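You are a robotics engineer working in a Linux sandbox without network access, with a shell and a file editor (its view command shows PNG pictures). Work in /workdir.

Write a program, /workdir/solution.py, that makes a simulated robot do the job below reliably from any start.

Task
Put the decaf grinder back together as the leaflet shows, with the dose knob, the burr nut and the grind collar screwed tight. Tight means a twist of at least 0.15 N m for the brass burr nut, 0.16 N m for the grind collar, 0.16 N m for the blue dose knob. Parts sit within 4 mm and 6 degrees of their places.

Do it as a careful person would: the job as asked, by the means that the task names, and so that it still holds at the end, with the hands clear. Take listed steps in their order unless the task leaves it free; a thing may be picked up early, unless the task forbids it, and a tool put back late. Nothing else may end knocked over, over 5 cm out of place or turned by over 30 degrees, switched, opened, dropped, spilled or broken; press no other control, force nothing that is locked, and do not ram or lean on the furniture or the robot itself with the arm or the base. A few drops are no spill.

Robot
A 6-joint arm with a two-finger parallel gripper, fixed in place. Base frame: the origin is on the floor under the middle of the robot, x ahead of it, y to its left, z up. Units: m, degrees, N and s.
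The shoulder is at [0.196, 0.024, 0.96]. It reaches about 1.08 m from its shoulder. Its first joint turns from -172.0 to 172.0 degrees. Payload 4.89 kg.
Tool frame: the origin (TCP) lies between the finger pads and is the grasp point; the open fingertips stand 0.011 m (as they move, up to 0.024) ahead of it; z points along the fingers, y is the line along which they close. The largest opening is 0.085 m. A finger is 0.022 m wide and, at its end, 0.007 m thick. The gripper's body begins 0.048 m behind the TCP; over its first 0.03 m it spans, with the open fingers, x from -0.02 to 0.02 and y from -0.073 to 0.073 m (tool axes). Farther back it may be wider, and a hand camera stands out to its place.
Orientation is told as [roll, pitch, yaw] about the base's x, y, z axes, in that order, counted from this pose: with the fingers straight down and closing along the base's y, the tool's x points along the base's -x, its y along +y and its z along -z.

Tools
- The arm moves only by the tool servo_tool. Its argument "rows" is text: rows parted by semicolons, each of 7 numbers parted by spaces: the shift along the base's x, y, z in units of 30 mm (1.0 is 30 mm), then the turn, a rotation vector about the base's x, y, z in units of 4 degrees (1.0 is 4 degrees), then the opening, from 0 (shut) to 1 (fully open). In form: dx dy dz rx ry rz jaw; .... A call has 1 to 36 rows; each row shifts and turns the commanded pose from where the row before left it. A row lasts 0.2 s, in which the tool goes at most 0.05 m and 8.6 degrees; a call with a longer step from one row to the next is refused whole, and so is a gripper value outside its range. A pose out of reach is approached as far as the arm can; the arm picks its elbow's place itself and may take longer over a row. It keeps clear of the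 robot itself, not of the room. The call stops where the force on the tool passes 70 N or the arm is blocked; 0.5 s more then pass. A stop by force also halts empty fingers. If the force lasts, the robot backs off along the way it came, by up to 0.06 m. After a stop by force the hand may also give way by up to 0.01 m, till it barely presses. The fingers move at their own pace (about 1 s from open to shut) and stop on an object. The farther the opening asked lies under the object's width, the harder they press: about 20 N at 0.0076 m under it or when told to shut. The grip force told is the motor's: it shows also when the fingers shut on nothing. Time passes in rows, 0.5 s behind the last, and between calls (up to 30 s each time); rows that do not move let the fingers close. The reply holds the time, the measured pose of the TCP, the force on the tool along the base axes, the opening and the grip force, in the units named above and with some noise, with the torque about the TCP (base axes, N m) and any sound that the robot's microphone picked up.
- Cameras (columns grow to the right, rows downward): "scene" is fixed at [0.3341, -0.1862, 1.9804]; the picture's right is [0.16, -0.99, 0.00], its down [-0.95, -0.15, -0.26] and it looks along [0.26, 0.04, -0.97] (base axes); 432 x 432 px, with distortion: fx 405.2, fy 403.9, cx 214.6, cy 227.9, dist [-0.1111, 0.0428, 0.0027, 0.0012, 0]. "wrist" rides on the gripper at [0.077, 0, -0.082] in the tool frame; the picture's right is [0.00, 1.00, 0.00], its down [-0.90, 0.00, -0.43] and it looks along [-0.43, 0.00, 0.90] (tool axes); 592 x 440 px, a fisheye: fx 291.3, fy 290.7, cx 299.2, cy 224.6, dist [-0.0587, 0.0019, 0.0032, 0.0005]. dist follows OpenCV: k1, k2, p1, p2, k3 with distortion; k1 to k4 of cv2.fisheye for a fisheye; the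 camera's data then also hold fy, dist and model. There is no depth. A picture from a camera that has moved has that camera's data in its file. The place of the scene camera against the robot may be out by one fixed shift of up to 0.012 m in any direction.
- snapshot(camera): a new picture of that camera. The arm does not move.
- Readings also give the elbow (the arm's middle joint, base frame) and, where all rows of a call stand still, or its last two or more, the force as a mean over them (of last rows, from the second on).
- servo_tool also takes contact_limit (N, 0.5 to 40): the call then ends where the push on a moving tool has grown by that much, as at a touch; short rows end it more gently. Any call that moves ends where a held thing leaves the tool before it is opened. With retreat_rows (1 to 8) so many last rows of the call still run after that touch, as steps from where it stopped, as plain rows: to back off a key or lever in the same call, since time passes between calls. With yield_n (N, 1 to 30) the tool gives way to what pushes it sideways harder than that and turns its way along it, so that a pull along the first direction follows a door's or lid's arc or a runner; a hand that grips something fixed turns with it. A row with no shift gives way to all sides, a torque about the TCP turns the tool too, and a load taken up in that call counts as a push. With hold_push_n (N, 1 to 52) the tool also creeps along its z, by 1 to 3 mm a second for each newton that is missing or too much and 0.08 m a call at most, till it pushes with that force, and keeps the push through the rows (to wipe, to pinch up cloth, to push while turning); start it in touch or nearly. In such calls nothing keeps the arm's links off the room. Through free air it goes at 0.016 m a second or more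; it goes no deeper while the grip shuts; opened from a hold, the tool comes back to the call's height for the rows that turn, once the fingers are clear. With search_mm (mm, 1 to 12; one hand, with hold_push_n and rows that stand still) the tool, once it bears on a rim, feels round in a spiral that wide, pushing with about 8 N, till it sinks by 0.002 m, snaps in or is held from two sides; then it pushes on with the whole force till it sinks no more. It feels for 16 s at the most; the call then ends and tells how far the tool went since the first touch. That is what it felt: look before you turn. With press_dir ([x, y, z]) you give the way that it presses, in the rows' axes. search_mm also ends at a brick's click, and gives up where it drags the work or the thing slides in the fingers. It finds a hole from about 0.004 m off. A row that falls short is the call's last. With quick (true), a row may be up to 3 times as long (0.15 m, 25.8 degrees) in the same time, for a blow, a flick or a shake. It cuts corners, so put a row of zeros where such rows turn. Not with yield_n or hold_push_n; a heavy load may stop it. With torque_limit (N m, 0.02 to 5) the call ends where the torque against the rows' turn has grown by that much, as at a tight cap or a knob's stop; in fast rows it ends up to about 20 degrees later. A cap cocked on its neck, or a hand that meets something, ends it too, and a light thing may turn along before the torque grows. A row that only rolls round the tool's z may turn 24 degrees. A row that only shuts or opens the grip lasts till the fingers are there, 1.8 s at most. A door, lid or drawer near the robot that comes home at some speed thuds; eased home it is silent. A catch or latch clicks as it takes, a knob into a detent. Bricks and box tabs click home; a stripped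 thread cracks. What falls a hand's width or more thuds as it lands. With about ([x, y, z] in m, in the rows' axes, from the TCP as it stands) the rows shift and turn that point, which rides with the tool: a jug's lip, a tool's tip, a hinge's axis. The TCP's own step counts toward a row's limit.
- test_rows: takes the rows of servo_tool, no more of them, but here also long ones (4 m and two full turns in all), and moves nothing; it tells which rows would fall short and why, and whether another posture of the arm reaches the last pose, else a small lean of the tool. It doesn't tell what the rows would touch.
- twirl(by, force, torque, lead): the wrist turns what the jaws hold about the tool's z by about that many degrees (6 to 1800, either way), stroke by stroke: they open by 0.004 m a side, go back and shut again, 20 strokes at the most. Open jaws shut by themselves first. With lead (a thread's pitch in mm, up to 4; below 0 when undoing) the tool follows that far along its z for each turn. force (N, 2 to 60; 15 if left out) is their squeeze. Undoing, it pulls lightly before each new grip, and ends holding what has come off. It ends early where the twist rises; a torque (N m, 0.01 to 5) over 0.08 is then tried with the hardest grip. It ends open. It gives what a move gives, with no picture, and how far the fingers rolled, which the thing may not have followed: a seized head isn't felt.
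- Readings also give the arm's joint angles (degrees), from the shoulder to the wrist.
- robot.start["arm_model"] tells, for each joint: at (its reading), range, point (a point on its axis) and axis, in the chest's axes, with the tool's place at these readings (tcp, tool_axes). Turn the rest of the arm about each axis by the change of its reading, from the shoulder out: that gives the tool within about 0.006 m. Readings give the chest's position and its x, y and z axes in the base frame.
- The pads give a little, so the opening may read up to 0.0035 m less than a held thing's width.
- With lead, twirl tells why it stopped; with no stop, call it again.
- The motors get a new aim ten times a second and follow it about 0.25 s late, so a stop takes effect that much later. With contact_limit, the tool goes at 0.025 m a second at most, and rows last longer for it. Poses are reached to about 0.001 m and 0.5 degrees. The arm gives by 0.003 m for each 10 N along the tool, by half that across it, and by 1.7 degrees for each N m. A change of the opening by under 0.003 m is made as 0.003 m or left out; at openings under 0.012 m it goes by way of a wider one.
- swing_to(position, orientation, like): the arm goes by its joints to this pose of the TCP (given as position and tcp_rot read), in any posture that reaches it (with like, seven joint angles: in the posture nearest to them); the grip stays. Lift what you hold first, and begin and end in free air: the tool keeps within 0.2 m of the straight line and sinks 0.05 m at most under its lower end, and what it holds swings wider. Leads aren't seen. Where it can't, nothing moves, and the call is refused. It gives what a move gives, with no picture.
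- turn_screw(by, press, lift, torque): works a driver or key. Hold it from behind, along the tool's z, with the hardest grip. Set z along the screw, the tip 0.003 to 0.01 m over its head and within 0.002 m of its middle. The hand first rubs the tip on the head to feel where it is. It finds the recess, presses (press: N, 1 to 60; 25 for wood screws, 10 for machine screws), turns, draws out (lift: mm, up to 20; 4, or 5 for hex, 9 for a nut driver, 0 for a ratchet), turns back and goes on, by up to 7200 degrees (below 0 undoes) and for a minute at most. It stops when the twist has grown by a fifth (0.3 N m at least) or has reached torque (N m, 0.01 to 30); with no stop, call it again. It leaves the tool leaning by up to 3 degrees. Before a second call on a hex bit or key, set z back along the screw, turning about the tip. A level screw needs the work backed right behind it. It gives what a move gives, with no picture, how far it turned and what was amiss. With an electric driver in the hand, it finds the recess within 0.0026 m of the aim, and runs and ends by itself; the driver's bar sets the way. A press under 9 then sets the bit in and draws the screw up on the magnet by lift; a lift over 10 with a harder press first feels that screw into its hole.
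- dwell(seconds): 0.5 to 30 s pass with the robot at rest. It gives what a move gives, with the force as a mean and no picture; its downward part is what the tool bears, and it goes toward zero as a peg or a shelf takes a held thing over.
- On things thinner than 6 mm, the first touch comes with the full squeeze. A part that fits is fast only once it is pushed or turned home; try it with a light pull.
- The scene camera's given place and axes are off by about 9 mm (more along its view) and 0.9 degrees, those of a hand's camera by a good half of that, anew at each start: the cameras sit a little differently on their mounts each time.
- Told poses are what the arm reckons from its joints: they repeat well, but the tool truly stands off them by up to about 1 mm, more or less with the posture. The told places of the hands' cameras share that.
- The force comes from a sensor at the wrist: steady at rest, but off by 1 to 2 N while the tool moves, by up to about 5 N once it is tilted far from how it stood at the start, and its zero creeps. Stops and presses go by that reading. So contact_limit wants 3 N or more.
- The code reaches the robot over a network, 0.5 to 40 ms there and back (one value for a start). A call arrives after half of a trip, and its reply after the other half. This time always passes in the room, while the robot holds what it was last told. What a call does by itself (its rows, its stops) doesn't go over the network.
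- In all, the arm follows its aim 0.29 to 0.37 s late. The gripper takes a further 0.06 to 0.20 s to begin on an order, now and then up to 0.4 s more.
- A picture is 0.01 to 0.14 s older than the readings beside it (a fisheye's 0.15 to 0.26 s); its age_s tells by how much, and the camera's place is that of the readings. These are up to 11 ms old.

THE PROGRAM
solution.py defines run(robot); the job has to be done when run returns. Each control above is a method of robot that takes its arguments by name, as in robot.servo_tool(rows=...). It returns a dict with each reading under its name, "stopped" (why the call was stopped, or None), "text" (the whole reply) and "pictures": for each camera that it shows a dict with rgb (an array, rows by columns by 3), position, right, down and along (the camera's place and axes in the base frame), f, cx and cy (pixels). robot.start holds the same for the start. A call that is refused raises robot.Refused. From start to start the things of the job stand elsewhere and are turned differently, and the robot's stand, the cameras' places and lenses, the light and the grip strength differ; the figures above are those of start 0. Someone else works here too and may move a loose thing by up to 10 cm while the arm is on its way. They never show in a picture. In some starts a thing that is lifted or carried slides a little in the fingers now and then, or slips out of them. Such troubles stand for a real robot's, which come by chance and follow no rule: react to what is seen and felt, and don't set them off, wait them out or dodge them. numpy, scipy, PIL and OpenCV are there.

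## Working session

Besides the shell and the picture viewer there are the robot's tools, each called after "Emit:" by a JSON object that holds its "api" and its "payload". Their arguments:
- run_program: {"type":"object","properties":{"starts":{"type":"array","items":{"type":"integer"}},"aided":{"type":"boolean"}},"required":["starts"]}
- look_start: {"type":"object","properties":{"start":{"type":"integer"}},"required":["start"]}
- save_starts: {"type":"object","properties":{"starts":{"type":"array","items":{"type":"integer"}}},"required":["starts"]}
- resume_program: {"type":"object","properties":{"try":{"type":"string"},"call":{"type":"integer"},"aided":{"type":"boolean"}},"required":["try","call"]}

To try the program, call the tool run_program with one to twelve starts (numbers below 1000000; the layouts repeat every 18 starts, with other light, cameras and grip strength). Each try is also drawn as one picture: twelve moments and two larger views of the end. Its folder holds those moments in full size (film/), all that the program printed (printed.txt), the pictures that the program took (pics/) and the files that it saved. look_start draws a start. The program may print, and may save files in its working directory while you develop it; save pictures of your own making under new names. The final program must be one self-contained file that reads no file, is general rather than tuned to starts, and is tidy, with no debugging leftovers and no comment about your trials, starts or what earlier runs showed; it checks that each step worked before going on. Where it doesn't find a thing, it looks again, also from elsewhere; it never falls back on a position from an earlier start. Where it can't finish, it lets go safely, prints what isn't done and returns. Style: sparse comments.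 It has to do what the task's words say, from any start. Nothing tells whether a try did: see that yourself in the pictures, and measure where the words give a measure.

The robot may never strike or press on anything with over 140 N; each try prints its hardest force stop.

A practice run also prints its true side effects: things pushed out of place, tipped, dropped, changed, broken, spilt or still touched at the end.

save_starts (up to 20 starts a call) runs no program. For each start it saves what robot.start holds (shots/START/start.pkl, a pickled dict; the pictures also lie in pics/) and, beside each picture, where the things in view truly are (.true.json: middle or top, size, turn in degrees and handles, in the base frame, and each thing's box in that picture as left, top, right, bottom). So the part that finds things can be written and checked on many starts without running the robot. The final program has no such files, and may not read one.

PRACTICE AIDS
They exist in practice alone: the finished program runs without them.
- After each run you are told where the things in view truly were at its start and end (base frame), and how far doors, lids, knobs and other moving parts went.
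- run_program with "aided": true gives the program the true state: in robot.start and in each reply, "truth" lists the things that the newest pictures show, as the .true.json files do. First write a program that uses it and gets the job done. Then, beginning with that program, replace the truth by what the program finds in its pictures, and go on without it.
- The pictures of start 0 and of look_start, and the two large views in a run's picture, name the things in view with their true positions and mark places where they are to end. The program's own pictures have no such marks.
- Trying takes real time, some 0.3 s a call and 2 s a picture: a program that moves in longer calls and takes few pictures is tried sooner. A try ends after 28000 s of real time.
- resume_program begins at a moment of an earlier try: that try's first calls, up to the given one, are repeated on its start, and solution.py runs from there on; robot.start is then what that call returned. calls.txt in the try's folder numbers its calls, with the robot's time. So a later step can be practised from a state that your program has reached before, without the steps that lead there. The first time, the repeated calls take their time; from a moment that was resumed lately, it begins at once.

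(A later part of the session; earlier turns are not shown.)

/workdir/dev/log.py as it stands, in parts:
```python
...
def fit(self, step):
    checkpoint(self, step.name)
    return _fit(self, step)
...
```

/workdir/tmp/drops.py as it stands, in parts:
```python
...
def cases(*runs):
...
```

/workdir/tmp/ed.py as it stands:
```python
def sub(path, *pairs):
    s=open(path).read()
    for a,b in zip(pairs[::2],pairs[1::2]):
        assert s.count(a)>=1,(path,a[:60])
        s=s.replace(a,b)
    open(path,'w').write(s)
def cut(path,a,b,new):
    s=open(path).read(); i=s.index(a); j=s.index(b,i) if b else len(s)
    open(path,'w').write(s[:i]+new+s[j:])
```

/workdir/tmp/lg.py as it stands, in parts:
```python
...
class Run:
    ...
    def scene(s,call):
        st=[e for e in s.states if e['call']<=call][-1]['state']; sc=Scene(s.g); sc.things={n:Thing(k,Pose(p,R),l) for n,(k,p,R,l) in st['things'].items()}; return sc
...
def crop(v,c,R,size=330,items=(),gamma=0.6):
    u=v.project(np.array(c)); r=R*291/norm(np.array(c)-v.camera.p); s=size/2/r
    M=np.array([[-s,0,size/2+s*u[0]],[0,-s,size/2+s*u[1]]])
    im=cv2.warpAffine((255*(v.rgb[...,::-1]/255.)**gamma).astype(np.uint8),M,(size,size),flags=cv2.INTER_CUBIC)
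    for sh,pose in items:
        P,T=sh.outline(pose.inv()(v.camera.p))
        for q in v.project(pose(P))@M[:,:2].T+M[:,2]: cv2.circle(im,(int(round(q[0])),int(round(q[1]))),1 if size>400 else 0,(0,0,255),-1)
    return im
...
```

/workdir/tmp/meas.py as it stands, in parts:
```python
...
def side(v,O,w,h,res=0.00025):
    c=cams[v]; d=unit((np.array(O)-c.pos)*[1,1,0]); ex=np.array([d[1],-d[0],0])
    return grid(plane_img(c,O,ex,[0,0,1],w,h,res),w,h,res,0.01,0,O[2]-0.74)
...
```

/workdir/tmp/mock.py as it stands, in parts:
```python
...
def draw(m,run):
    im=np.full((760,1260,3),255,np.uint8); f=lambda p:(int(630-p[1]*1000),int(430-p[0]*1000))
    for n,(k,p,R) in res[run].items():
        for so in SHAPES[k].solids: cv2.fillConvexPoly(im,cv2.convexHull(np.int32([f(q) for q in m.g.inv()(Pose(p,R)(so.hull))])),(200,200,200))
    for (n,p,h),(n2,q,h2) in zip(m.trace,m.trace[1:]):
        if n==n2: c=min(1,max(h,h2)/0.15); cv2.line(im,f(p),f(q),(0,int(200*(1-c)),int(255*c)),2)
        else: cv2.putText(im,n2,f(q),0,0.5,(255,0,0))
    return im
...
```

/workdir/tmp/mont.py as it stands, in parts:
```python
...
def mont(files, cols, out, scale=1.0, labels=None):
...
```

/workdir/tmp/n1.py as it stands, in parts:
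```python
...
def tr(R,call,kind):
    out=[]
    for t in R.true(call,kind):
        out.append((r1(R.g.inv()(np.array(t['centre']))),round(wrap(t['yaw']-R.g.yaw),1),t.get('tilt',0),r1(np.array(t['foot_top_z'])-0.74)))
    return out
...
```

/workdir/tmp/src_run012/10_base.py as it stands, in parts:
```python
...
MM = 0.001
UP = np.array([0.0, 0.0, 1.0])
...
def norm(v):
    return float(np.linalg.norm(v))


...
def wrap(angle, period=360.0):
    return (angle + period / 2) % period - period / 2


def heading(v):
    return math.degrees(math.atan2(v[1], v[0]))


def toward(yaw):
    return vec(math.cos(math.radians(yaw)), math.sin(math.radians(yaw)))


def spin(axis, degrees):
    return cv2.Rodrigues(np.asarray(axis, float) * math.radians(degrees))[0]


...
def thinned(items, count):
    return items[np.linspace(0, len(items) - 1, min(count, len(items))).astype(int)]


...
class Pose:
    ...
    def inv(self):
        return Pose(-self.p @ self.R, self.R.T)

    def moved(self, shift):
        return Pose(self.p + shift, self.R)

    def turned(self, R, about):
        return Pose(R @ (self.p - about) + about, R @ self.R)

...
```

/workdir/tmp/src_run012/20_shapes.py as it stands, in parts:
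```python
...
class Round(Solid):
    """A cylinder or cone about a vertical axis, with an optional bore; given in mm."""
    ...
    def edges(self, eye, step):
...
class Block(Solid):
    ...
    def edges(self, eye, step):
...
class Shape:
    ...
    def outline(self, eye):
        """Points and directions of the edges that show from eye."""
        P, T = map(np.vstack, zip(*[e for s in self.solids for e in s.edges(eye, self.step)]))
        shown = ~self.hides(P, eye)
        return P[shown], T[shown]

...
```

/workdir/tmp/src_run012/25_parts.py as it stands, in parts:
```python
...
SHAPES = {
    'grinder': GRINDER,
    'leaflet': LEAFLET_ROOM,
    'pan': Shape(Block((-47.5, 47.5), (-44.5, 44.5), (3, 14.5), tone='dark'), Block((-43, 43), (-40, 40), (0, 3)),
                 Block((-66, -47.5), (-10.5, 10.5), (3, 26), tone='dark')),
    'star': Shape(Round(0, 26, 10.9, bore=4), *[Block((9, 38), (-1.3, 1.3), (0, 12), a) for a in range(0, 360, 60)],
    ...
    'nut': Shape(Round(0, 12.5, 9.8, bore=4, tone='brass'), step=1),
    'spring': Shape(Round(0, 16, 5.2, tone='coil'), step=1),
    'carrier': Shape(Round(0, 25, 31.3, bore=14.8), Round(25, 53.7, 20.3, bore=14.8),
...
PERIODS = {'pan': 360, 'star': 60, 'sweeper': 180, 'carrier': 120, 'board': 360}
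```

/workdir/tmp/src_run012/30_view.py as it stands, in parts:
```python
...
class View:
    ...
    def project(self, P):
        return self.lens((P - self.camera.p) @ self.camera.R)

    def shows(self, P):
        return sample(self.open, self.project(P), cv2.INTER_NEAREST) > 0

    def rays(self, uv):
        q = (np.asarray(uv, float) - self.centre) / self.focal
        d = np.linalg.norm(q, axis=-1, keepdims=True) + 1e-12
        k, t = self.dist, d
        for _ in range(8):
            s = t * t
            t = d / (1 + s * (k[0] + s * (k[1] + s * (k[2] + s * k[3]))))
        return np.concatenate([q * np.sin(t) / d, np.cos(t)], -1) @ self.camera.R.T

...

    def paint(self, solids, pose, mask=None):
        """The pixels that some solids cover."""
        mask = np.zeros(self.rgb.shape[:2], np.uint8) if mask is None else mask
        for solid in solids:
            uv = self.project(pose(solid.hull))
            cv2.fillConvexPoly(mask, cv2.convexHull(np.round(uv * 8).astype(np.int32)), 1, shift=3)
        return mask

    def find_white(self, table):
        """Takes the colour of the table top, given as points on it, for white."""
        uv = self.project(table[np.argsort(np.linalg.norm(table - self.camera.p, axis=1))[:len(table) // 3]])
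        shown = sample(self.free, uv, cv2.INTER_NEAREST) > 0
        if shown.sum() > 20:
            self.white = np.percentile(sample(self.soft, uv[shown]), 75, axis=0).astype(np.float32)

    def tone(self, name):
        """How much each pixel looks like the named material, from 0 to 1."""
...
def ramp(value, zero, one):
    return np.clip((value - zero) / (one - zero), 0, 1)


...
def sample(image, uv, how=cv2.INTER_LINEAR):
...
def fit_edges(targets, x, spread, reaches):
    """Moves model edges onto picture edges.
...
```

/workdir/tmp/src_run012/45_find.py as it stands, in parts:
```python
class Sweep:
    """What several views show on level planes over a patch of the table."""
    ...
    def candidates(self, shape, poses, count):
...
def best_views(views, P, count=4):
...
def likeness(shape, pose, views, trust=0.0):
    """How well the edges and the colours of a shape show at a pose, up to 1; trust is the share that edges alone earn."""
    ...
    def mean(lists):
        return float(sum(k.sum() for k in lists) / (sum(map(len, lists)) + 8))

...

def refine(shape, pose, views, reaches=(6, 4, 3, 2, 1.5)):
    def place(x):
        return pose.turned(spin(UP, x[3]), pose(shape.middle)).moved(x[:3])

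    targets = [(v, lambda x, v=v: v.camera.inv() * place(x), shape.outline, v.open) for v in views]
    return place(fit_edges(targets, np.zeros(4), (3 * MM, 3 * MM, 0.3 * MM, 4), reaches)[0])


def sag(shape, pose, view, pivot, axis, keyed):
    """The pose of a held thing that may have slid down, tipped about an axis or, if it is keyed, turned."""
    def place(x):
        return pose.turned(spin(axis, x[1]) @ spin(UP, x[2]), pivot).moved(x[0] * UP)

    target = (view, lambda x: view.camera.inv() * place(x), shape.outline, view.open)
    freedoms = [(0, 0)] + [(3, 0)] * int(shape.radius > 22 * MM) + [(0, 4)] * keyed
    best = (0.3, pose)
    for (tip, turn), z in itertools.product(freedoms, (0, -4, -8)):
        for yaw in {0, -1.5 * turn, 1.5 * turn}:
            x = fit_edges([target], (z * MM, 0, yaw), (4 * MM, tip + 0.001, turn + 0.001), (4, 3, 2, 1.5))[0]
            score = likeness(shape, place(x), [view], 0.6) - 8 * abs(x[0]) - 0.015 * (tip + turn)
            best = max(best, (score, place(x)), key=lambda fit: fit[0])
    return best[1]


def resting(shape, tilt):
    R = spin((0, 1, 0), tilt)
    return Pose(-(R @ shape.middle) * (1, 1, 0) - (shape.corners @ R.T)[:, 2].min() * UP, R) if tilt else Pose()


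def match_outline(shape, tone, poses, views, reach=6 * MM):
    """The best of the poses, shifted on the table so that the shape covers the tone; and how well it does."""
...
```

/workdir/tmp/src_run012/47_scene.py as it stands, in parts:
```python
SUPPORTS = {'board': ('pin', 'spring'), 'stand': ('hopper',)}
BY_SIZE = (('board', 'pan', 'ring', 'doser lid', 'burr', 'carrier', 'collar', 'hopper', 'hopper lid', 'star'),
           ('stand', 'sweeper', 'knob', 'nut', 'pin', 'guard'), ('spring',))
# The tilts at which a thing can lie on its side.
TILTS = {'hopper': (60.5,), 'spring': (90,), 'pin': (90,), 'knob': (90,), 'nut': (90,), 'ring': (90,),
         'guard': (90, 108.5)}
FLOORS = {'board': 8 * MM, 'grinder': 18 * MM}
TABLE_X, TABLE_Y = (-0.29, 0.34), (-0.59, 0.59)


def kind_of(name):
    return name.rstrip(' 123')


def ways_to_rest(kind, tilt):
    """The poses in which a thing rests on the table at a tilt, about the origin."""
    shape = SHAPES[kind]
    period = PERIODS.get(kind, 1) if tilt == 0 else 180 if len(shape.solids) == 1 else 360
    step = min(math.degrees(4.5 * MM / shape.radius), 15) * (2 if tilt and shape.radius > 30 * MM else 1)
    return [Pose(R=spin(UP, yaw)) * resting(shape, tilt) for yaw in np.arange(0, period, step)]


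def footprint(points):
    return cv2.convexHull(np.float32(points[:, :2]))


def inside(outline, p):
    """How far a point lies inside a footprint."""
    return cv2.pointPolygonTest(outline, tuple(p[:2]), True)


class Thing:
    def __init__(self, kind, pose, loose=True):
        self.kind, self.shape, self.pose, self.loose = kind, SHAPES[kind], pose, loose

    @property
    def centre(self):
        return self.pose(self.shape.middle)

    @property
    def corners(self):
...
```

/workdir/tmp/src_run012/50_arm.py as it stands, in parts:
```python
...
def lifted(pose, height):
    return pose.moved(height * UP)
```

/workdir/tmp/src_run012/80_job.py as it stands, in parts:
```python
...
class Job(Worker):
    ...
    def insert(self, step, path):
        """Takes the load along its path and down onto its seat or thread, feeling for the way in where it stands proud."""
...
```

```bash
cd /workdir && python3 - <<'EOF'
import sys; sys.path.insert(0,'tmp')
from ed import *
sub('src/25_parts.py',"Round(0, 16, 5.2, tone='coil')","Round(0, 16, 5.6, tone='coil')")
s=open('src/25_parts.py').read().rstrip('\n')
s+="""
REVERSIBLE = ('knob', 'nut', 'ring', 'spring')
# The tilts at which a round thing can lie on its side.
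TILTS = {'hopper': (60.5,), 'spring': (90,), 'pin': (90,), 'knob': (90,), 'nut': (90,), 'ring': (90,),
         'guard': (90, 108.5)}
"""
open('src/25_parts.py','w').write(s)
cut('src/30_view.py','    def rays(self, uv):','    def paint(','')
cut('src/30_view.py','    def paint(','    def find_white','''    def paint(self, solids, pose, mask=None, above=-math.inf):
        """The pixels that some solids cover, as far as they rise above a height."""
        mask = np.zeros(self.rgb.shape[:2], np.uint8) if mask is None else mask
        for solid in solids:
            uv = self.project(np.maximum(pose(solid.hull), (-math.inf, -math.inf, above)))
            cv2.fillConvexPoly(mask, cv2.convexHull(np.round(uv * 8).astype(np.int32)), 1, shift=3)
        return mask

''')
cut('src/45_find.py','def refine(','def sag(','''def refine(shape, pose, views, reaches=(6, 4, 3, 2, 1.5), rise=0.3 * MM, tip=1e-4):
    """The pose that fits the edges best; rise and tip tell how far its height and its tilt are in doubt."""
    def place(x):
        return pose.turned(cv2.Rodrigues(np.radians(x[3:]))[0], pose(shape.middle)).moved(x[:3])

    targets = [(v, lambda x, v=v: v.camera.inv() * place(x), shape.outline, v.open) for v in views]
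    return place(fit_edges(targets, np.zeros(6), (3 * MM, 3 * MM, rise, tip, tip, 4), reaches)[0])


''')
cut('src/45_find.py','def resting(',None,'''def match_outline(shape, poses, views, reach=6 * MM, rises=(0,)):
    """The best of the poses, shifted so that the shape covers what looks like a coil; and how well it does."""
    steps = np.arange(-reach, reach, reach / 20)
    shifts = np.stack(np.meshgrid(steps, steps, rises), -1).reshape(-1, 3)
    best = (-1.0, None)
    for pose in poses:
        scores = []
        for v in views:
            middle = pose(shape.middle)
            half = int(1.6 * shape.radius * v.focal[0] / norm(middle - v.camera.p)) + 3
            centre, uv = v.project(middle), v.project(middle + shifts)
            fine = np.zeros((8 * half + 4,) * 2, np.uint8)
            hull = cv2.convexHull(np.int32(np.round((v.project(pose(shape.corners)) - centre + half) * 4 + 1.5)))
            cv2.polylines(cv2.fillConvexPoly(fine, hull, 255), [hull], True, 255, 7)
            cover = cv2.resize(np.float32(fine), None, fx=0.25, fy=0.25, interpolation=cv2.INTER_AREA)
            slack = int(abs(uv - centre).max()) + 2
            patch = cv2.getRectSubPix(v.tone('coil') * v.open, (2 * (half + slack) + 1,) * 2, tuple(centre))
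            match = cv2.matchTemplate(patch, cv2.GaussianBlur(cover, (0, 0), 1.8), cv2.TM_CCOEFF_NORMED)
            scores.append(sample(match, uv - centre + slack, cv2.INTER_CUBIC))
        score = np.mean(scores, axis=0)
        if score.max() > best[0]:
            best = (float(score.max()), pose.moved(shifts[score.argmax()]))
    return best
''')
open('src/47_scene.py','w').write('''SUPPORTS = {'board': ('pin', 'spring'), 'stand': ('hopper',)}
BY_SIZE = (('board', 'pan', 'ring', 'doser lid', 'burr', 'carrier', 'collar', 'hopper', 'hopper lid', 'star'),
           ('stand', 'sweeper', 'knob', 'nut', 'pin', 'guard'), ('spring',))
BOARD_TOP = 8 * MM
TABLE = np.array([(-0.31, 0.39), (-0.59, 0.59)])
PLAUSIBLE, SURE = 0.38, 0.5


def kind_of(name):
    return name.rstrip(' 123')


def resting(shape, R):
    """A shape's pose with the orientation R, on the table and over the origin."""
    return Pose(-(R @ shape.middle) * (1, 1, 0) - (shape.corners @ R.T)[:, 2].min() * UP, R)


def ways_to_rest(kind, tilt):
    """The poses in which a thing rests on the table at a tilt."""
    shape = SHAPES[kind]
    period = PERIODS.get(kind, 1) if tilt == 0 else 180 if kind in REVERSIBLE else 360
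    step = min(math.degrees(4.5 * MM / shape.radius), 15) * (2 if tilt and shape.radius > 30 * MM else 1)
    return [resting(shape, spin(UP, yaw) @ spin((0, 1, 0), tilt)) for yaw in np.arange(0, period, step)]


@functools.cache
def ways_to_lean(kind):
    """Poses at all the tilts in which a thing may be left after a fall."""
    shape = SHAPES[kind]
    step = 30 if shape.radius < 20 * MM else 10 if kind in ('ring', 'doser lid', 'hopper lid', 'collar') else 15
    most = {'pan': 30, 'pin': 180, 'guard': 120, 'hopper': 120}.get(kind, 90)
    turns = [spin(UP, yaw) @ spin((0, 1, 0), tilt) @ spin(UP, roll)
             for tilt in range(0, most + 1, step) for roll in range(0, PERIODS.get(kind, 1), step)
             for yaw in np.linspace(0, 360, int(360 / step * math.sin(math.radians(tilt))) + 1, endpoint=False)]
    return [resting(shape, R) for R in turns]


def footprint(points):
    return cv2.convexHull(np.float32(points[:, :2]))


def inside(outline, p):
    """How far a point lies inside a footprint."""
    return cv2.pointPolygonTest(outline, tuple(p[:2]), True)


class Thing:
    """A thing at a pose. It is perched if it rests on more than the table, the board or the stand."""

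    def __init__(self, kind, pose, loose=True, perched=False, score=0.0):
        self.kind, self.shape, self.pose = kind, SHAPES[kind], pose
        self.loose, self.perched, self.score = loose, perched, score

    @property
    def centre(self):
        return self.pose(self.shape.middle)

    @property
    def corners(self):
        return self.pose(self.shape.corners)

    @property
    def bottom(self):
        return self.corners[:, 2].min()

    @property
    def stable_tilt(self):
        return min((0, *TILTS.get(self.kind, ())), key=lambda tilt: abs(tilt - self.pose.tilt))

    def reversed(self):
        return Thing(self.kind, self.pose.turned(spin(self.pose.R[:, 1], 180), self.centre), self.loose, self.perched)

    def levelled(self):
        """The pose, tipped to the nearest tilt at which the thing rests on a level top."""
        return self.pose.turned(spin(toward(heading(self.pose.axis) + 90), self.stable_tilt - self.pose.tilt), self.centre)

    def distance(self, P):
        return self.shape.distance((P - self.pose.p) @ self.pose.R)

    def gap_to(self, other):
        return other.distance(self.pose(thinned(self.shape.skin, 1500))).min()

    def clashes(self, other):
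        """Whether the two take up the same room, by more than a rough find explains."""
        if self.kind in SUPPORTS.get(other.kind, ()) or other.kind in SUPPORTS.get(self.kind, ()):
            return False
        if norm(self.centre - other.centre) > self.shape.radius + other.shape.radius:
            return False
        pairs = [(self, other)] + [(other, self)] * other.loose
        return any((b.distance(a.pose(thinned(a.shape.skin, 1500))) < -depth).mean() > share
                   for a, b in pairs for depth, share in ((4.5 * MM, 0), (0, 0.2)))


class Scene:
    """Where the things stand, as far as is known."""

    def __init__(self, grinder):
        self.frame, self.table = grinder, grinder.p[2]
        self.things = {kind: Thing(kind, grinder, loose=False) for kind in ('grinder', 'leaflet')}
        self.phantoms = []
        x, y = np.meshgrid(np.arange(-0.26, 0.14, 0.02), np.arange(-0.58, 0.58, 0.02))
        self.tabletop = grinder(np.c_[x.ravel(), y.ravel(), 0 * x.ravel()])

    def distances(self, points, radii, skip=(), within=0.025):
        """How far some balls are from each of the things that they come near."""
        found = {}
        for name, thing in self.things.items():
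            near = np.linalg.norm(points - thing.centre, axis=1) - radii < thing.shape.radius + within
            if name not in skip and near.any():
                found[name] = min(within, (thing.distance(points[near]) - radii[near]).min())
        return found

    def floors(self, thing):
        """The heights of the table, the board or the stand that a thing may rest on where it is."""
        board = self.things.get('board')
        within = inside(footprint(board.corners), thing.centre) if board and thing.kind not in SUPPORTS else -1
        rises = [0] * (within < 4 * MM) + [BOARD_TOP] * (within > -4 * MM)
        return self.table + np.array(rises + [5 * MM] * (thing.kind == 'hopper' and thing.pose.tilt < 10))

    def mask(self, view, skip=(), level=None):
        """Closes the parts of a picture that show known things; or only what rises well above a level."""
        covered = np.zeros_like(view.free)
        for name, thing in self.things.items():
            if name not in skip and name != 'leaflet':
                solids = [k for k in thing.shape.solids[name in SUPPORTS:]
                          if level is None or thing.pose(k.hull)[:, 2].max() > level + 15 * MM]
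                view.paint(solids, thing.pose, covered, level or 0.0)
        view.open = view.free * (1 - cv2.dilate(covered, np.ones((3, 3), np.uint8)))

    def unmask(self, view, name, thing=None):
        """Closes the parts of a picture where other things may hide this one."""
        thing = thing or self.things[name]
        raised = thing.perched or thing.bottom > self.table + 14 * MM
        self.mask(view, [name], thing.corners[:, 2].max() if raised else None)

    def examine(self, thing, views, trust=0.0):
        """The thing as it fits the views best near its pose, with a score for how well it shows."""
        kind, shape = thing.kind, thing.shape
        views = best_views(views, thinned(thing.corners, 60))
        if not views:
            return Thing(kind, thing.pose, perched=thing.perched)
        if kind == 'spring':
            return self.examine_spring(thing, views)
        fits = []
        if thing.perched:
            thing = Thing(kind, refine(shape, thing.pose, views, (8, 6, 4, 3, 2, 1.5), 4 * MM, 6))
            thing = thing.reversed() if kind in REVERSIBLE and thing.pose.tilt > 90 else thing
            fits = [(thing.pose, True, -0.05)]
            thing = Thing(kind, thing.levelled()) if abs(thing.stable_tilt - thing.pose.tilt) < 12 else None
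            if thing:
                fits.append((refine(shape, thing.pose, views, rise=4 * MM), True, -0.025))
        for rise in self.floors(thing) - thing.bottom if thing else ():
            if abs(rise) < 5 * MM or not fits:
                fits.append((refine(shape, lifted(thing.pose, rise), views), False, 0))
        best = max((Thing(kind, pose, perched=perched, score=likeness(shape, pose, views, trust) + handicap)
                    for pose, perched, handicap in fits), key=lambda fit: fit.score)
        if kind not in PERIODS and best.pose.tilt < 0.5:
            best.pose = Pose(best.pose.p, self.frame.R)
        return best

    def examine_spring(self, thing, views):
        fits = []
        for z, perched in [(z, False) for z in self.floors(thing) if abs(z - thing.bottom) < 10 * MM] + [(thing.bottom, True)] * thing.perched:
            poses = [Pose((*thing.centre[:2], z), self.frame.R) * k for tilt in (0, 90) for k in ways_to_rest('spring', tilt)]
            score, pose = match_outline(thing.shape, poses, views, rises=np.arange(-6, 7, 2) * MM if perched else (0,))
            fits.append(Thing('spring', pose, perched=perched, score=score - 0.02 * perched))
        return max(fits, key=lambda fit: fit.score)

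    def find(self, names, views, patch=TABLE):
        """Looks for things that rest on a patch of the table; the large ones first, to mask them."""
        for kinds in BY_SIZE:
            for count in (3, 8):
                wanted = [name for name in names if kind_of(name) in kinds and name not in self.things]
                if wanted:
                    for view in views:
                        self.mask(view)
                    sweep, found = Sweep(views, self.frame, *patch), []
                    for kind in sorted(set(map(kind_of, wanted))):
                        rises = (0, BOARD_TOP) if kind in SUPPORTS['board'] else (0,)
                        for tilts in [(0, 90)] if kind == 'spring' else [(tilt,) for tilt in (0, *TILTS.get(kind, ()))]:
                            poses = [lifted(k, z) for tilt in tilts for k in ways_to_rest(kind, tilt) for z in rises]
                            found += self.propose(kind, sweep, poses, count + 3 * (kind == 'spring'), perched=False)
                    self.admit(wanted, found)

    def propose(self, kind, sweep, poses, count, perched):
        for rough, pose in sweep.candidates(SHAPES[kind], poses, count):
            thing = self.examine(Thing(kind, pose, perched=perched), sweep.views)
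            if kind == 'spring':
                thing.score = thing.score * rough - 0.08
            yield thing

    def storeys(self, patch, margin):
        """The heights over a patch of the table on which something may lie, each with the patch that it spans."""
        found = {(0, 0, 0): patch}
        for name, thing in self.things.items():
            for solid in thing.shape.solids if name != 'leaflet' else ():
                P = self.frame.inv()(thing.pose(solid.hull))
                span = np.clip(np.c_[P.min(0) - margin, P.max(0) + margin][:2], patch[:, :1], patch[:, 1:])
                if np.ptp(P[:, :2], axis=0).min() > 15 * MM and np.ptp(span, axis=1).min() > margin:
                    found.setdefault((round(P[:, 2].max() / 0.008) * 0.008, *np.round(P.mean(0)[:2] / 0.05)), span)
        return [(key[0], span) for key, span in found.items()]

    def find_perched(self, name, views, patch):
        """Looks for a thing at any tilt, on the table or on other things; keeps the better of this find and the last."""
        kind, last = kind_of(name), self.things.pop(name, None)
        found, shape = [last] * bool(last), SHAPES[kind]
        poses = [k for tilt in (0, 90) for k in ways_to_rest(kind, tilt)] if kind == 'spring' else ways_to_lean(kind)
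        for height, span in self.storeys(patch, 0.5 * shape.radius):
            for view in views:
                self.mask(view, level=self.table + height + min(shape.height, 20 * MM))
            found += self.propose(kind, Sweep(views, self.frame, *span), [lifted(k, height) for k in poses], 2 if height else 5, True)
        self.admit([name], found)

    def admit(self, names, found):
        """Takes the best of some finds, as far as they can be real, for the things of these names."""
        for thing in sorted(found, key=lambda thing: -thing.score):
            name = next((n for n in names if kind_of(n) == thing.kind and n not in self.things), None)
            if name and thing.score > PLAUSIBLE and self.possible(thing):
                self.things[name] = thing

    def possible(self, thing):
        others = [other for name, other in self.things.items() if name != 'leaflet']
        printed = self.things['leaflet'].distance(thing.centre) < -25 * MM
        refuted = any(k.kind == thing.kind and norm(k.centre - thing.centre) < 12 * MM for k in self.phantoms)
        borne = abs(thing.bottom - self.table) < 5 * MM or min(map(thing.gap_to, others)) < 6 * MM
        return borne and not printed and not refuted and not any(map(thing.clashes, others))
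''')
EOF
python3 build.py dev/log.py
cat > tmp/f1.py <<'EOF'
import sys,time; sys.path.insert(0,'tmp')
from n1 import *
import drops
C=drops.cases('011')
ALLF=[]
_admit=Scene.admit
def admit(self,names,found):
    ALLF[:]=found; _admit(self,names,found)
Scene.admit=admit
def err(t,tr): return norm(t.centre-tr['centre'])*1000, t.pose.tilt-(min(tr.get('tilt',0),180-tr.get('tilt',0)) if t.kind in REVERSIBLE else tr.get('tilt',0))
def f(t,tr): return 'none' if t is None else f"{t.score:.2f}{'P' if t.perched else ' '} e{err(t,tr)[0]:.0f}/{err(t,tr)[1]:.0f}"
part=int(sys.argv[1]); kinds=sys.argv[2].split(',') if len(sys.argv)>2 else None
for i,c in enumerate(C):
    if i%2!=part and part<2 or not c['true'] or c['true']['centre'][2]<0.7 or kinds and kind_of(c['name']) not in kinds: continue
    R=c['R']; name=c['name']; tr=c['true']; sc=R.scene(c['call']); sc.things.pop(name,None)
    if not c['failed'] and not kinds and i%3: continue
    calls=[k for k in c['views'] if abs(R.g.inv()(R.views[k]['tool'][0])[2])>0.2 and abs(wrap(Pose(*R.views[k]['tool']).yaw-R.g.yaw-180))<2][:3]
    views=[R.view(k) for k in calls]
    if not views: continue
    xy=R.g.inv()(c['at'].p)[:2]; patch=np.clip(np.c_[xy-0.2,xy+0.2],TABLE[:,:1],TABLE[:,1:]); p=R.g.inv()(np.array(tr['centre']))
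    if abs(p[:2]-xy).max()>0.19: continue
    t0=time.time(); sc.find([name],views,patch); a=sc.things.get(name)
    sc.find_perched(name,views,patch); b=sc.things.get(name)
    near=max([t for t in ALLF if err(t,tr)[0]<12],key=lambda t:t.score,default=None); far=max([t for t in ALLF if err(t,tr)[0]>=12 and sc.things.pop(name,1) and sc.possible(t)],key=lambda t:t.score,default=None)
    sc.things.pop(name,None)
    print(f"{c['run'][-2:]} {name:10s} c{c['call']:4d} {np.round(p*1000).astype(int)} t{tr.get('tilt',0)} | flat {f(a,tr)} | any {f(b,tr)} | true {f(near,tr)} {'' if near is None or sc.possible(near) else 'IMPOSSIBLE'} ghost {f(far,tr)} {np.round(R.g.inv()(far.centre)*1000).astype(int) if far else ''} {time.time()-t0:.0f}s",flush=True)
EOF
export OMP_NUM_THREADS=1 OPENBLAS_NUM_THREADS=1; (timeout 560 python3 tmp/f1.py 0 > tmp/f1_0.txt 2>&1 &) ; timeout 560 python3 tmp/f1.py 1 > tmp/f1_1.txt 2>&1; sleep 3; cat tmp/f1_0.txt tmp/f1_1.txt | sort -k2,2
```

```text
20 burr       c 493 [-15 115  13] t0 | flat 0.69  e1/0 | any 0.70  e1/0 | true 0.70  e1/0  ghost 0.25P e265/92 [-16 -68 206] 6s
26 burr       c 323 [-73 134  13] t0 | flat 0.75  e1/0 | any 0.75  e1/0 | true 0.75  e1/0  ghost 0.24P e96/0 [-164  121   40] 6s
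30 burr       c 312 [-80  -3 188] t30 | flat none | any 0.68P e1/1 | true 0.68P e1/1  ghost 0.38P e252/-30 [-168  131   -8] 6s
32 burr       c 271 [-85 104  31] t2 | flat none | any 0.71P e1/-2 | true 0.71P e1/-2  ghost 0.08P e91/67 [-164  140   61] 7s
22 carrier    c 948 [ 1 98 27] t0 | flat 0.50  e18/0 | any 0.62P e202/88 | true none  ghost 0.62P e202/88 [-88 -82  39] 28s
26 carrier    c 762 [39 98 32] t70 | flat none | any none | true none  ghost 0.25P e211/33 [-115   38  163] 22s
27 carrier    c 565 [ 21 153  28] t0 | flat 0.51  e1/0 | any 0.51  e1/0 | true 0.51  e1/0  ghost 0.51  e18/0 [ 36 144  27] 27s
26 collar     c 851 [  8 397  29] t0 | flat 0.78  e0/0 | any 0.78  e0/0 | true 0.78  e0/0  ghost 0.14P e37/18 [  3 431  41] 2s
31 collar     c 693 [  2 152  30] t0 | flat 0.83  e1/0 | any 0.83  e1/0 | true 0.83  e1/0  ghost 0.08P e263/0 [-26  -3 240] 10s
22 doser lid  c 471 [-146 -134   15] t0 | flat 0.83  e1/0 | any 0.83  e1/0 | true 0.83  e1/0  ghost 0.51P e240/85 [  45 -275   48] 9s
32 guard      c 701 [ 219 -436   31] t0 | flat 0.79  e2/0 | any 0.79  e2/0 | true 0.79  e2/0  ghost 0.21P e203/16 [  70 -301   59] 3s
20 hopper     c1023 [ 106 -150   42] t50 | flat none | any 0.66P e1/0 | true 0.66P e1/0  ghost 0.22P e29/-30 [ 116 -178   43] 14s
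26 hopper     c1001 [179 -82  38] t61 | flat 0.50  e1/-0 | any 0.50  e1/-0 | true 0.50  e1/-0  ghost 0.15P e54/29 [160 -35  56] 9s
27 hopper lid c 799 [ 115 -104   29] t8 | flat 0.68  e15/-8 | any 0.71P e3/-0 | true 0.71P e3/-0  ghost 0.68  e15/-8 [ 119 -102   14] 12s
23 knob       c  93 [41 85 14] t90 | flat 0.60  e3/0 | any 0.60  e3/0 | true 0.60  e3/0  ghost 0.10P e162/-0 [-70  17 111] 4s
26 knob       c 183 [-128   22  107] t90 | flat none | any 0.55P e0/-0 | true 0.55P e0/-0  ghost 0.19P e16/-0 [-135   27  121] 6s
30 knob       c 201 [-232  118    7] t180 | flat 0.83  e1/0 | any 0.83  e1/0 | true 0.83  e1/0  ghost 0.27P e182/70 [-59  66  29] 4s
22 nut        c 604 [-113  378    7] t0 | flat 0.84  e1/0 | any 0.84  e1/0 | true 0.84  e1/0  ghost 0.22P e225/82 [-246  197   17] 2s
30 nut        c 402 [-75  91   7] t180 | flat 0.77  e1/0 | any 0.77  e1/0 | true 0.77  e1/0  ghost 0.21  e162/90 [-164  226   18] 4s
31 nut        c 366 [ -9  20 182] t90 | flat 0.43  e239/0 | any 0.53P e239/-6 | true 0.33P e4/-37  ghost 0.53P e239/-6 [-141  132   16] 3s
32 nut        c 359 [-11  10 177] t180 | flat 0.47  e240/90 | any 0.52P e238/85 | true 0.60P e1/0 IMPOSSIBLE ghost 0.52P e238/85 [-141  131   19] 3s
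27 pan        c  37 [-178 -288   14] t0 | flat 0.81  e3/0 | any 0.81  e3/0 | true 0.81  e3/0  ghost 0.61P e21/0 [-176 -268    8] 11s
30 pan        c  36 [-184 -294   14] t0 | flat 0.84  e2/0 | any 0.84  e2/0 | true 0.84  e2/0  ghost 0.67  e19/0 [-186 -275   12] 11s
31 pan        c  36 [-190 -335   14] t0 | flat 0.85  e2/0 | any 0.85  e2/0 | true 0.85  e2/0  ghost 0.65P e19/0 [-193 -317    8] 12s
26 pin        c 912 [  57 -147    7] t90 | flat 0.59  e2/0 | any 0.59  e2/0 | true 0.59  e2/0  ghost 0.19P e19/70 [  44 -149   21] 6s
30 pin        c 903 [-19 -93   8] t90 | flat none | any none | true 0.08P e2/-17  ghost 0.07P e20/-64 [  -9 -101   23] 8s
20 ring       c 223 [-118   27  127] t33 | flat none | any 0.72P e220/46 | true none  ghost 0.72P e220/46 [-309  109   57] 10s
27 ring       c 308 [-168 -165   32] t0 | flat 0.50  e1/0 | any 0.50  e1/0 | true 0.50  e1/0  ghost 0.39P e222/0 [  41 -159  109] 6s
31 ring       c 189 [-169 -104   44] t17 | flat none | any 0.52P e204/68 | true 0.49P e1/-0  ghost 0.52P e204/68 [  35 -109   47] 7s
32 ring       c 183 [-164 -112   41] t12 | flat 0.49  e221/-12 | any 0.54P e1/-0 | true 0.54P e1/-0  ghost 0.49  e221/-12 [  47 -176   31] 6s
20 spring 3   c 816 [-50  -8 196] t0 | flat none | any 0.50P e157/90 | true 0.49P e2/0  ghost 0.50P e157/90 [-73 -22  42] 3s
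22 spring 1   c 686 [40 73 26] t0 | flat 0.41  e206/90 | any 0.56P e198/90 | true 0.68P e2/90 IMPOSSIBLE ghost 0.56P e198/90 [-156   50   42] 3s
26 spring 2   c 505 [-86 448   8] t0 | flat 0.75  e1/0 | any 0.75  e1/0 | true 0.75  e1/0  ghost 0.54  e240/90 [111 311   6] 2s
26 spring 3   c 552 [-41 -19 196] t0 | flat none | any 0.55  e263/0 | true 0.46P e1/0  ghost 0.55  e263/0 [-164  128   16] 3s
27 spring 1   c 447 [40 69 27] t0 | flat none | any 0.39P e195/90 | true 0.68P e1/90 IMPOSSIBLE ghost 0.39P e195/90 [-154   50   42] 3s
31 spring 2   c 499 [-76  84   9] t0 | flat 0.68  e3/90 | any 0.72P e4/90 | true 0.72P e4/90  ghost 0.63P e242/90 [ 45 -10 196] 2s
20 star       c  52 [ -71 -151   13] t0 | flat 0.59  e1/0 | any 0.59  e1/0 | true 0.59  e1/0  ghost 0.53P e181/85 [  87 -147  103] 15s
20 sweeper    c 114 [-140 -112   11] t90 | flat none | any 0.69P e2/-1 | true 0.69P e2/-1  ghost 0.02P e34/-15 [-124  -82   14] 25s
26 sweeper    c 157 [-120    0  129] t0 | flat none | any 0.65P e2/0 | true 0.65P e2/0  ghost 0.20P e35/79 [-128  -14  160] 28s
27 sweeper    c 107 [-163 -118   12] t90 | flat none | any 0.61P e3/-1 | true 0.61P e3/-1  ghost 0.18P e39/3 [-170  -88   36] 31s
30 sweeper    c 111 [-210 -140   12] t90 | flat none | any 0.61P e2/-2 | true 0.61P e2/-2  ghost 0.09P e289/-1 [-7 66 24] 29s
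32 sweeper    c 105 [-215  -24    9] t0 | flat 0.72  e2/0 | any 0.72  e2/0 | true 0.72  e2/0  ghost 0.17P e124/91 [-121   55   23] 19s
```

```bash
cd /workdir && cat > tmp/f2.py <<'EOF'
import sys,time; sys.path.insert(0,'tmp')
from n1 import *
import drops
C=drops.cases('011'); ims=[];lab=[]
for run,name in (('30','pin'),('26','carrier'),('20','ring'),('31','nut'),('32','nut'),('22','spring 1')):
    c=[c for c in C if c['run'][-2:]==run and c['name']==name][0]; R=c['R']; sc=R.scene(c['call']); tr=c['true']
    calls=[k for k in c['views'] if abs(R.g.inv()(R.views[k]['tool'][0])[2])>0.2 and abs(wrap(Pose(*R.views[k]['tool']).yaw-R.g.yaw-180))<2][:3]
    print(run,name,{n:np.round(R.g.inv()(t.centre)*1000).astype(int).tolist() for n,t in sc.things.items() if n in('board','burr','stand')})
    for k in calls:
        v=R.view(k); ims.append(crop(v,tr['centre'],max(0.04,SHAPES[kind_of(name)].radius*1.5),260)); lab.append(f'{run} {name} {k}')
mont(ims,6,'tmp/o.png',1,lab)
EOF
python3 tmp/f2.py
```

```text
30 pin {'board': [-165, 190, 11], 'stand': [45, -174, 6]}
26 carrier {'board': [-165, 190, 11], 'stand': [113, -170, 6], 'burr': [0, 0, 183]}
20 ring {'burr': [-70, 166, 13], 'board': [-188, 208, 11], 'stand': [107, -185, 6]}
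31 nut {'board': [-165, 190, 11], 'stand': [45, -174, 6]}
32 nut {'board': [-165, 190, 11], 'stand': [44, -174, 6]}
22 spring 1 {'board': [-235, 116, 11], 'stand': [44, -174, 6], 'burr': [0, 0, 183]}
```

View /workdir/tmp/o.png

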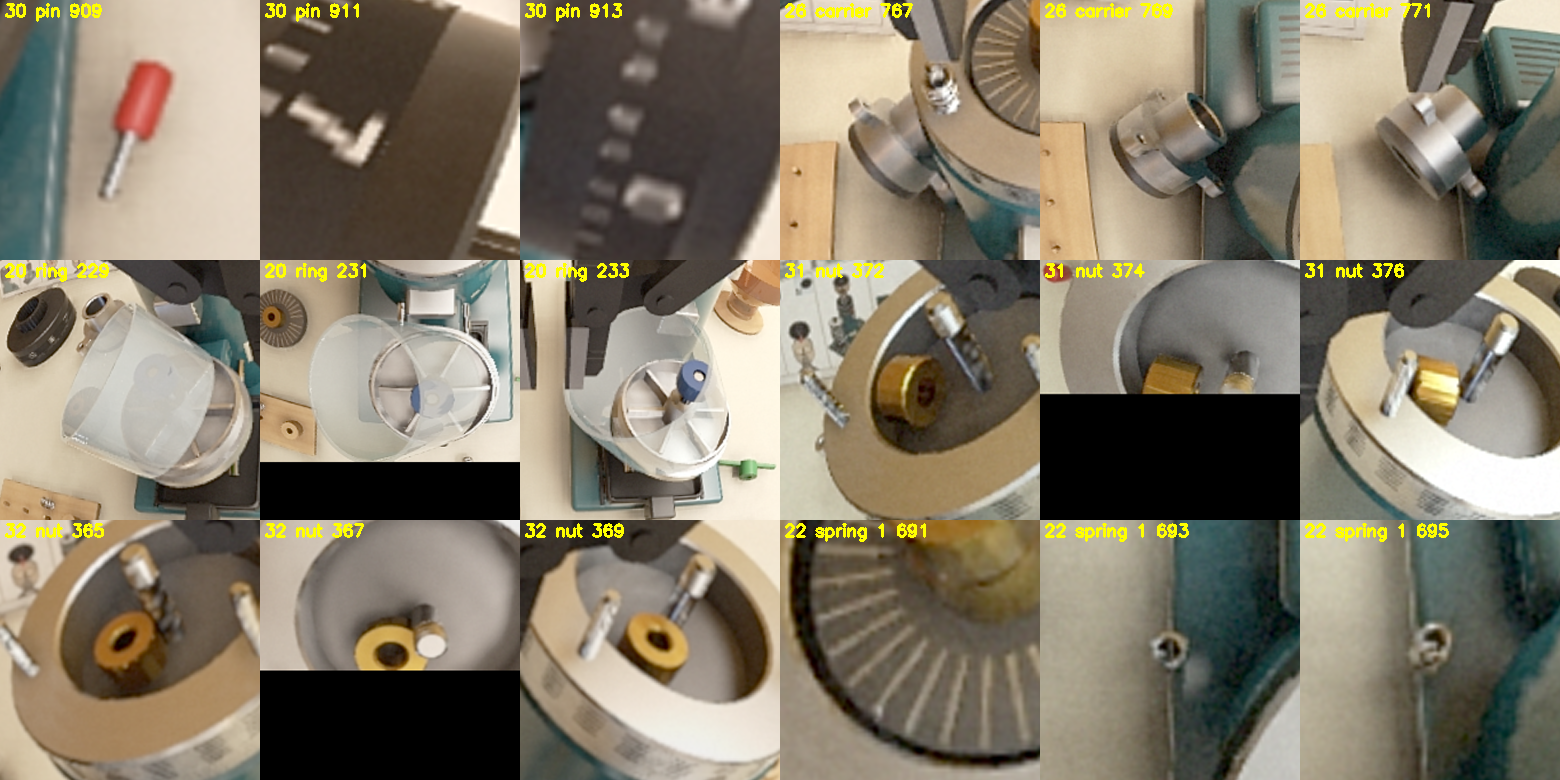

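```bash
cd /workdir && python3 - <<'EOF'
import sys; sys.path.insert(0,'tmp')
from ed import *
sub('src/30_view.py','''    def find_white(''','''    def draw(self, shape, pose, mask):
        """Marks the pixels along a shape's edges."""
        key = (shape, pose.p.tobytes())
        if key not in self.cache:
            P, T = shape.outline(pose.inv()(self.camera.p))
            self.cache[key] = np.int32(np.round(self.project(pose(np.stack([P - T * shape.step, P + T * shape.step], 1)))))
        cv2.polylines(mask, self.cache[key], False, 1, 1)

    def find_white(''')
cut('src/47_scene.py','    def mask(','    def examine(','''    def mask(self, view, skip=(), level=None, edges=True):
        """Closes the parts of a picture that show known things; or only their edges and what rises well above a level."""
        covered = np.zeros_like(view.free)
        for name, thing in self.things.items():
            if name not in skip and name != 'leaflet':
                solids = [k for k in thing.shape.solids[name in SUPPORTS:]
                          if level is None or thing.pose(k.hull)[:, 2].max() > level + 15 * MM]
                view.paint(solids, thing.pose, covered, level or 0.0)
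                if edges and len(solids) < len(thing.shape.solids):
                    view.draw(thing.shape, thing.pose, covered)
        view.open = view.free * (1 - cv2.dilate(covered, np.ones((3, 3), np.uint8)))

    def unmask(self, view, name, thing=None, edges=False):
        """Closes the parts of a picture where other things may hide this one."""
        thing = thing or self.things[name]
        raised = thing.perched or thing.bottom > self.table + 14 * MM
        self.mask(view, [name], thing.corners[:, 2].max() if raised else None, edges)

''')
sub('src/47_scene.py','''                        self.mask(view)
''','''                        self.mask(view, edges='spring' not in kinds)
''','''            if kind == 'spring':
                thing.score = thing.score * rough - 0.08
''','''            shown = max(view.shows(thinned(thing.corners, 100)).mean() for view in sweep.views)
            thing.score = (thing.score * rough - 0.08 if kind == 'spring' else thing.score) * ramp(shown, 0.1, 0.6)
''','''                self.mask(view, level=self.table + height + min(shape.height, 20 * MM))
            found += self.propose(kind, Sweep(views, self.frame, *span), [lifted(k, height) for k in poses], 2 if height else 5, True)
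''','''                self.mask(view, level=self.table + height + min(shape.height, 20 * MM), edges=kind != 'spring')
            hanging = [lifted(k, height - k.p[2]) for k in poses if k.tilt < 50 and 8 * MM < k.p[2] < height]
            found += self.propose(kind, Sweep(views, self.frame, *span), [lifted(k, height) for k in poses] + hanging,
                                  2 if height else 5, perched=True)
''','min(map(thing.gap_to, others)) < 6 * MM','min(map(thing.gap_to, others)) < 8 * MM')
EOF
python3 build.py dev/log.py
export OMP_NUM_THREADS=1 OPENBLAS_NUM_THREADS=1; K=carrier,ring,nut,spring,star,"doser lid",knob,burr; (timeout 560 python3 tmp/f1.py 0 "$K" > tmp/f1_0.txt 2>&1 &) ; timeout 560 python3 tmp/f1.py 1 "$K" > tmp/f1_1.txt 2>&1; sleep 20; cat tmp/f1_0.txt tmp/f1_1.txt | sort -k2,2
```

```text
20 burr       c 493 [-15 115  13] t0 | flat 0.69  e1/0 | any 0.70  e1/0 | true 0.70  e1/0  ghost 0.14P e194/78 [-153  250   34] 9s
22 burr       c 509 [ 17  44 201] t0 | flat none | any 0.59P e1/0 | true 0.59P e1/0  ghost 0.12P e286/79 [-194  159   46] 6s
26 burr       c 323 [-73 134  13] t0 | flat 0.75  e1/0 | any 0.75  e1/0 | true 0.75  e1/0  ghost 0.06P e96/93 [-159  143   56] 6s
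30 burr       c 312 [-80  -3 188] t30 | flat none | any 0.68P e1/0 | true 0.68P e1/0  ghost 0.12P e109/66 [-163   54  144] 10s
22 carrier    c 948 [ 1 98 27] t0 | flat 0.50  e18/0 | any 0.64P e200/88 | true none  ghost 0.64P e200/88 [-85 -82  38] 30s
26 carrier    c 762 [39 98 32] t70 | flat none | any 0.41P e226/-37 | true none  ghost 0.41P e226/-37 [  5   7 236] 38s
27 carrier    c 565 [ 21 153  28] t0 | flat 0.51  e1/0 | any 0.51  e1/0 | true 0.51  e1/0  ghost 0.51  e18/0 [ 36 144  27] 39s
31 carrier    c 614 [130 124  28] t0 | flat 0.53  e1/0 | any 0.54  e1/0 | true 0.54  e1/0  ghost 0.36P e299/75 [-91  -7 181] 28s
22 doser lid  c 471 [-146 -134   15] t0 | flat 0.83  e1/0 | any 0.83  e1/0 | true 0.83  e1/0  ghost 0.50P e247/82 [-297   59   51] 8s
30 doser lid  c 274 [-139 -194   16] t0 | flat 0.83  e2/0 | any 0.83  e2/0 | true 0.83  e2/0  ghost 0.36P e154/84 [-288 -170   47] 15s
23 knob       c  93 [41 85 14] t90 | flat 0.60  e3/0 | any 0.61  e3/-0 | true 0.61  e3/-0  ghost 0.25P e162/-41 [-75  15 103] 6s
26 knob       c 183 [-128   22  107] t90 | flat none | any 0.41P e0/-0 | true 0.41P e0/-0  ghost 0.24P e14/-10 [-135   25  119] 5s
27 knob       c 218 [-145   56   32] t43 | flat none | any none | true 0.32P e9/-11  ghost 0.04P e32/47 [-165   39   50] 8s
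30 knob       c 201 [-232  118    7] t180 | flat 0.83  e1/0 | any 0.83  e1/0 | true 0.83  e1/0  ghost 0.20P e181/79 [-67  54  41] 6s
31 knob       c 128 [-59 102   8] t0 | flat 0.86  e1/0 | any 0.86  e1/0 | true 0.86  e1/0  ghost 0.11P e165/61 [-82  -2 133] 6s
20 nut        c 565 [-49 260   7] t0 | flat 0.86  e1/0 | any 0.86  e1/0 | true 0.86  e1/0  ghost 0.13P e144/4 [-20 120  26] 4s
22 nut        c 604 [-113  378    7] t0 | flat 0.84  e1/0 | any 0.84  e1/0 | true 0.84  e1/0  ghost 0.26P e155/90 [ 34 427  13] 2s
26 nut        c 367 [-35 212   7] t0 | flat 0.84  e1/0 | any 0.84  e1/0 | true 0.84  e1/0  ghost 0.03P e135/90 [-36  79  29] 5s
27 nut        c 404 [-122 -139    8] t0 | flat 0.58  e2/0 | any 0.60P e1/8 | true 0.60P e1/8  ghost 0.30P e185/90 [  52 -194   43] 3s
30 nut        c 402 [-75  91   7] t180 | flat 0.77  e1/0 | any 0.77  e1/0 | true 0.77  e1/0  ghost 0.20P e180/87 [-138   45  169] 5s
31 nut        c 366 [ -9  20 182] t90 | flat none | any 0.48P e212/-20 | true 0.36P e4/-38  ghost 0.48P e212/-20 [  -7 -106   11] 5s
32 nut        c 359 [-11  10 177] t180 | flat none | any none | true 0.63P e1/0 IMPOSSIBLE ghost 0.17P e54/53 [-37 -34 195] 6s
20 ring       c 223 [-118   27  127] t33 | flat none | any 0.72P e220/46 | true 0.16P e9/-24  ghost 0.72P e220/46 [-309  109   57] 10s
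26 ring       c 272 [-257 -220   31] t180 | flat 0.56  e1/0 | any 0.56  e1/0 | true 0.56  e1/0  ghost 0.17P e363/90 [-156  126   76] 11s
27 ring       c 308 [-168 -165   32] t0 | flat 0.50  e1/0 | any 0.50  e1/0 | true 0.50  e1/0  ghost 0.13P e224/20 [  55 -162   56] 7s
30 ring       c 237 [-140 -214   32] t0 | flat 0.55  e1/0 | any 0.55  e1/0 | true 0.55  e1/0  ghost 0.40P e120/81 [-253 -177   51] 8s
31 ring       c 189 [-169 -104   44] t17 | flat none | any 0.49P e1/-0 | true 0.49P e1/-0  ghost 0.44P e84/64 [-251 -117   52] 12s
32 ring       c 183 [-164 -112   41] t12 | flat none | any 0.53P e1/-0 | true 0.53P e1/-0  ghost 0.40P e208/71 [-252   77   55] 13s
20 spring 3   c 816 [-50  -8 196] t0 | flat none | any 0.50P e157/90 | true 0.49P e2/0  ghost 0.50P e157/90 [-73 -22  42] 3s
22 spring 1   c 686 [40 73 26] t0 | flat 0.41  e206/90 | any 0.68P e2/90 | true 0.68P e2/90  ghost 0.56P e198/90 [-156   50   42] 2s
26 spring 2   c 505 [-86 448   8] t0 | flat 0.75  e1/0 | any 0.75  e1/0 | true 0.75  e1/0  ghost 0.54  e240/90 [111 311   6] 2s
26 spring 3   c 552 [-41 -19 196] t0 | flat none | any 0.55  e263/0 | true 0.46P e1/0  ghost 0.55  e263/0 [-164  128   16] 3s
27 spring 1   c 447 [40 69 27] t0 | flat none | any 0.68P e1/90 | true 0.68P e1/90  ghost 0.39P e195/90 [-154   50   42] 4s
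27 spring 2   c 471 [-48 204   9] t0 | flat 0.64  e2/0 | any 0.64  e2/0 | true 0.64  e2/0  ghost 0.42  e139/0 [-165  130   16] 3s
27 spring 3   c 509 [ -47 -208    7] t90 | flat 0.43  e2/0 | any 0.43  e2/0 | true 0.43  e2/0  ghost 0.24  e356/-90 [-165  128   16] 3s
30 spring 1   c 426 [ 82 155   7] t90 | flat 0.60  e2/0 | any 0.60  e2/0 | true 0.60  e2/0  ghost 0.58P e263/0 [-157   51   38] 4s
31 spring 1   c 427 [ 43   8 197] t0 | flat none | any 0.52P e211/90 | true 0.65P e6/90 IMPOSSIBLE ghost 0.52P e211/90 [-72 -45  28] 2s
31 spring 2   c 499 [-76  84   9] t0 | flat 0.68  e3/90 | any 0.72P e4/90 | true 0.72P e4/90  ghost 0.63P e242/90 [ 45 -10 196] 3s
20 star       c  52 [ -71 -151   13] t0 | flat 0.59  e1/0 | any 0.59  e1/0 | true 0.59  e1/0  ghost 0.17P e217/92 [71 -4 87] 17s
30 star       c  79 [ -72 -139   14] t0 | flat 0.60  e1/0 | any 0.60  e1/0 | true 0.60  e1/0  ghost 0.28P e118/65 [ 28 -77  29] 20s
```

```bash
cd /workdir && cat > tmp/f3.py <<'EOF'
import sys,time; sys.path.insert(0,'tmp')
from n1 import *
ims=[];lab=[]
for n in ('012_start38','012_start51','010_start12','012_start52','011_start22','012_start41'):
    R=Run(n); x,y=np.meshgrid(np.arange(0.5,-0.45,-0.002),np.arange(0.75,-0.75,-0.002),indexing='ij'); P=R.g(np.stack([x,y,0*x],-1))
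    best=np.zeros(x.shape); im=np.zeros(x.shape+(3,),np.uint8)
    for c in sorted(R.views)[:13]:
        v=R.view(c); uv=v.project(P); d=v.camera.p-P; w=d[...,2]/np.linalg.norm(d,axis=2)*(sample(v.free,uv,cv2.INTER_NEAREST)>0)
        k=w>best; best[k]=w[k]; im[k]=sample(v.rgb,uv)[k][:,::-1]
    f=lambda a,b:(int((0.75-b)/0.002),int((0.5-a)/0.002))
    cv2.rectangle(im,f(-0.3,-0.6),f(0.4,0.6),(0,0,255),1)
    ims.append(im); lab.append(n)
mont(ims,2,'tmp/o.png',1,lab)
EOF
python3 tmp/f3.py
```

```text
(no output)
```

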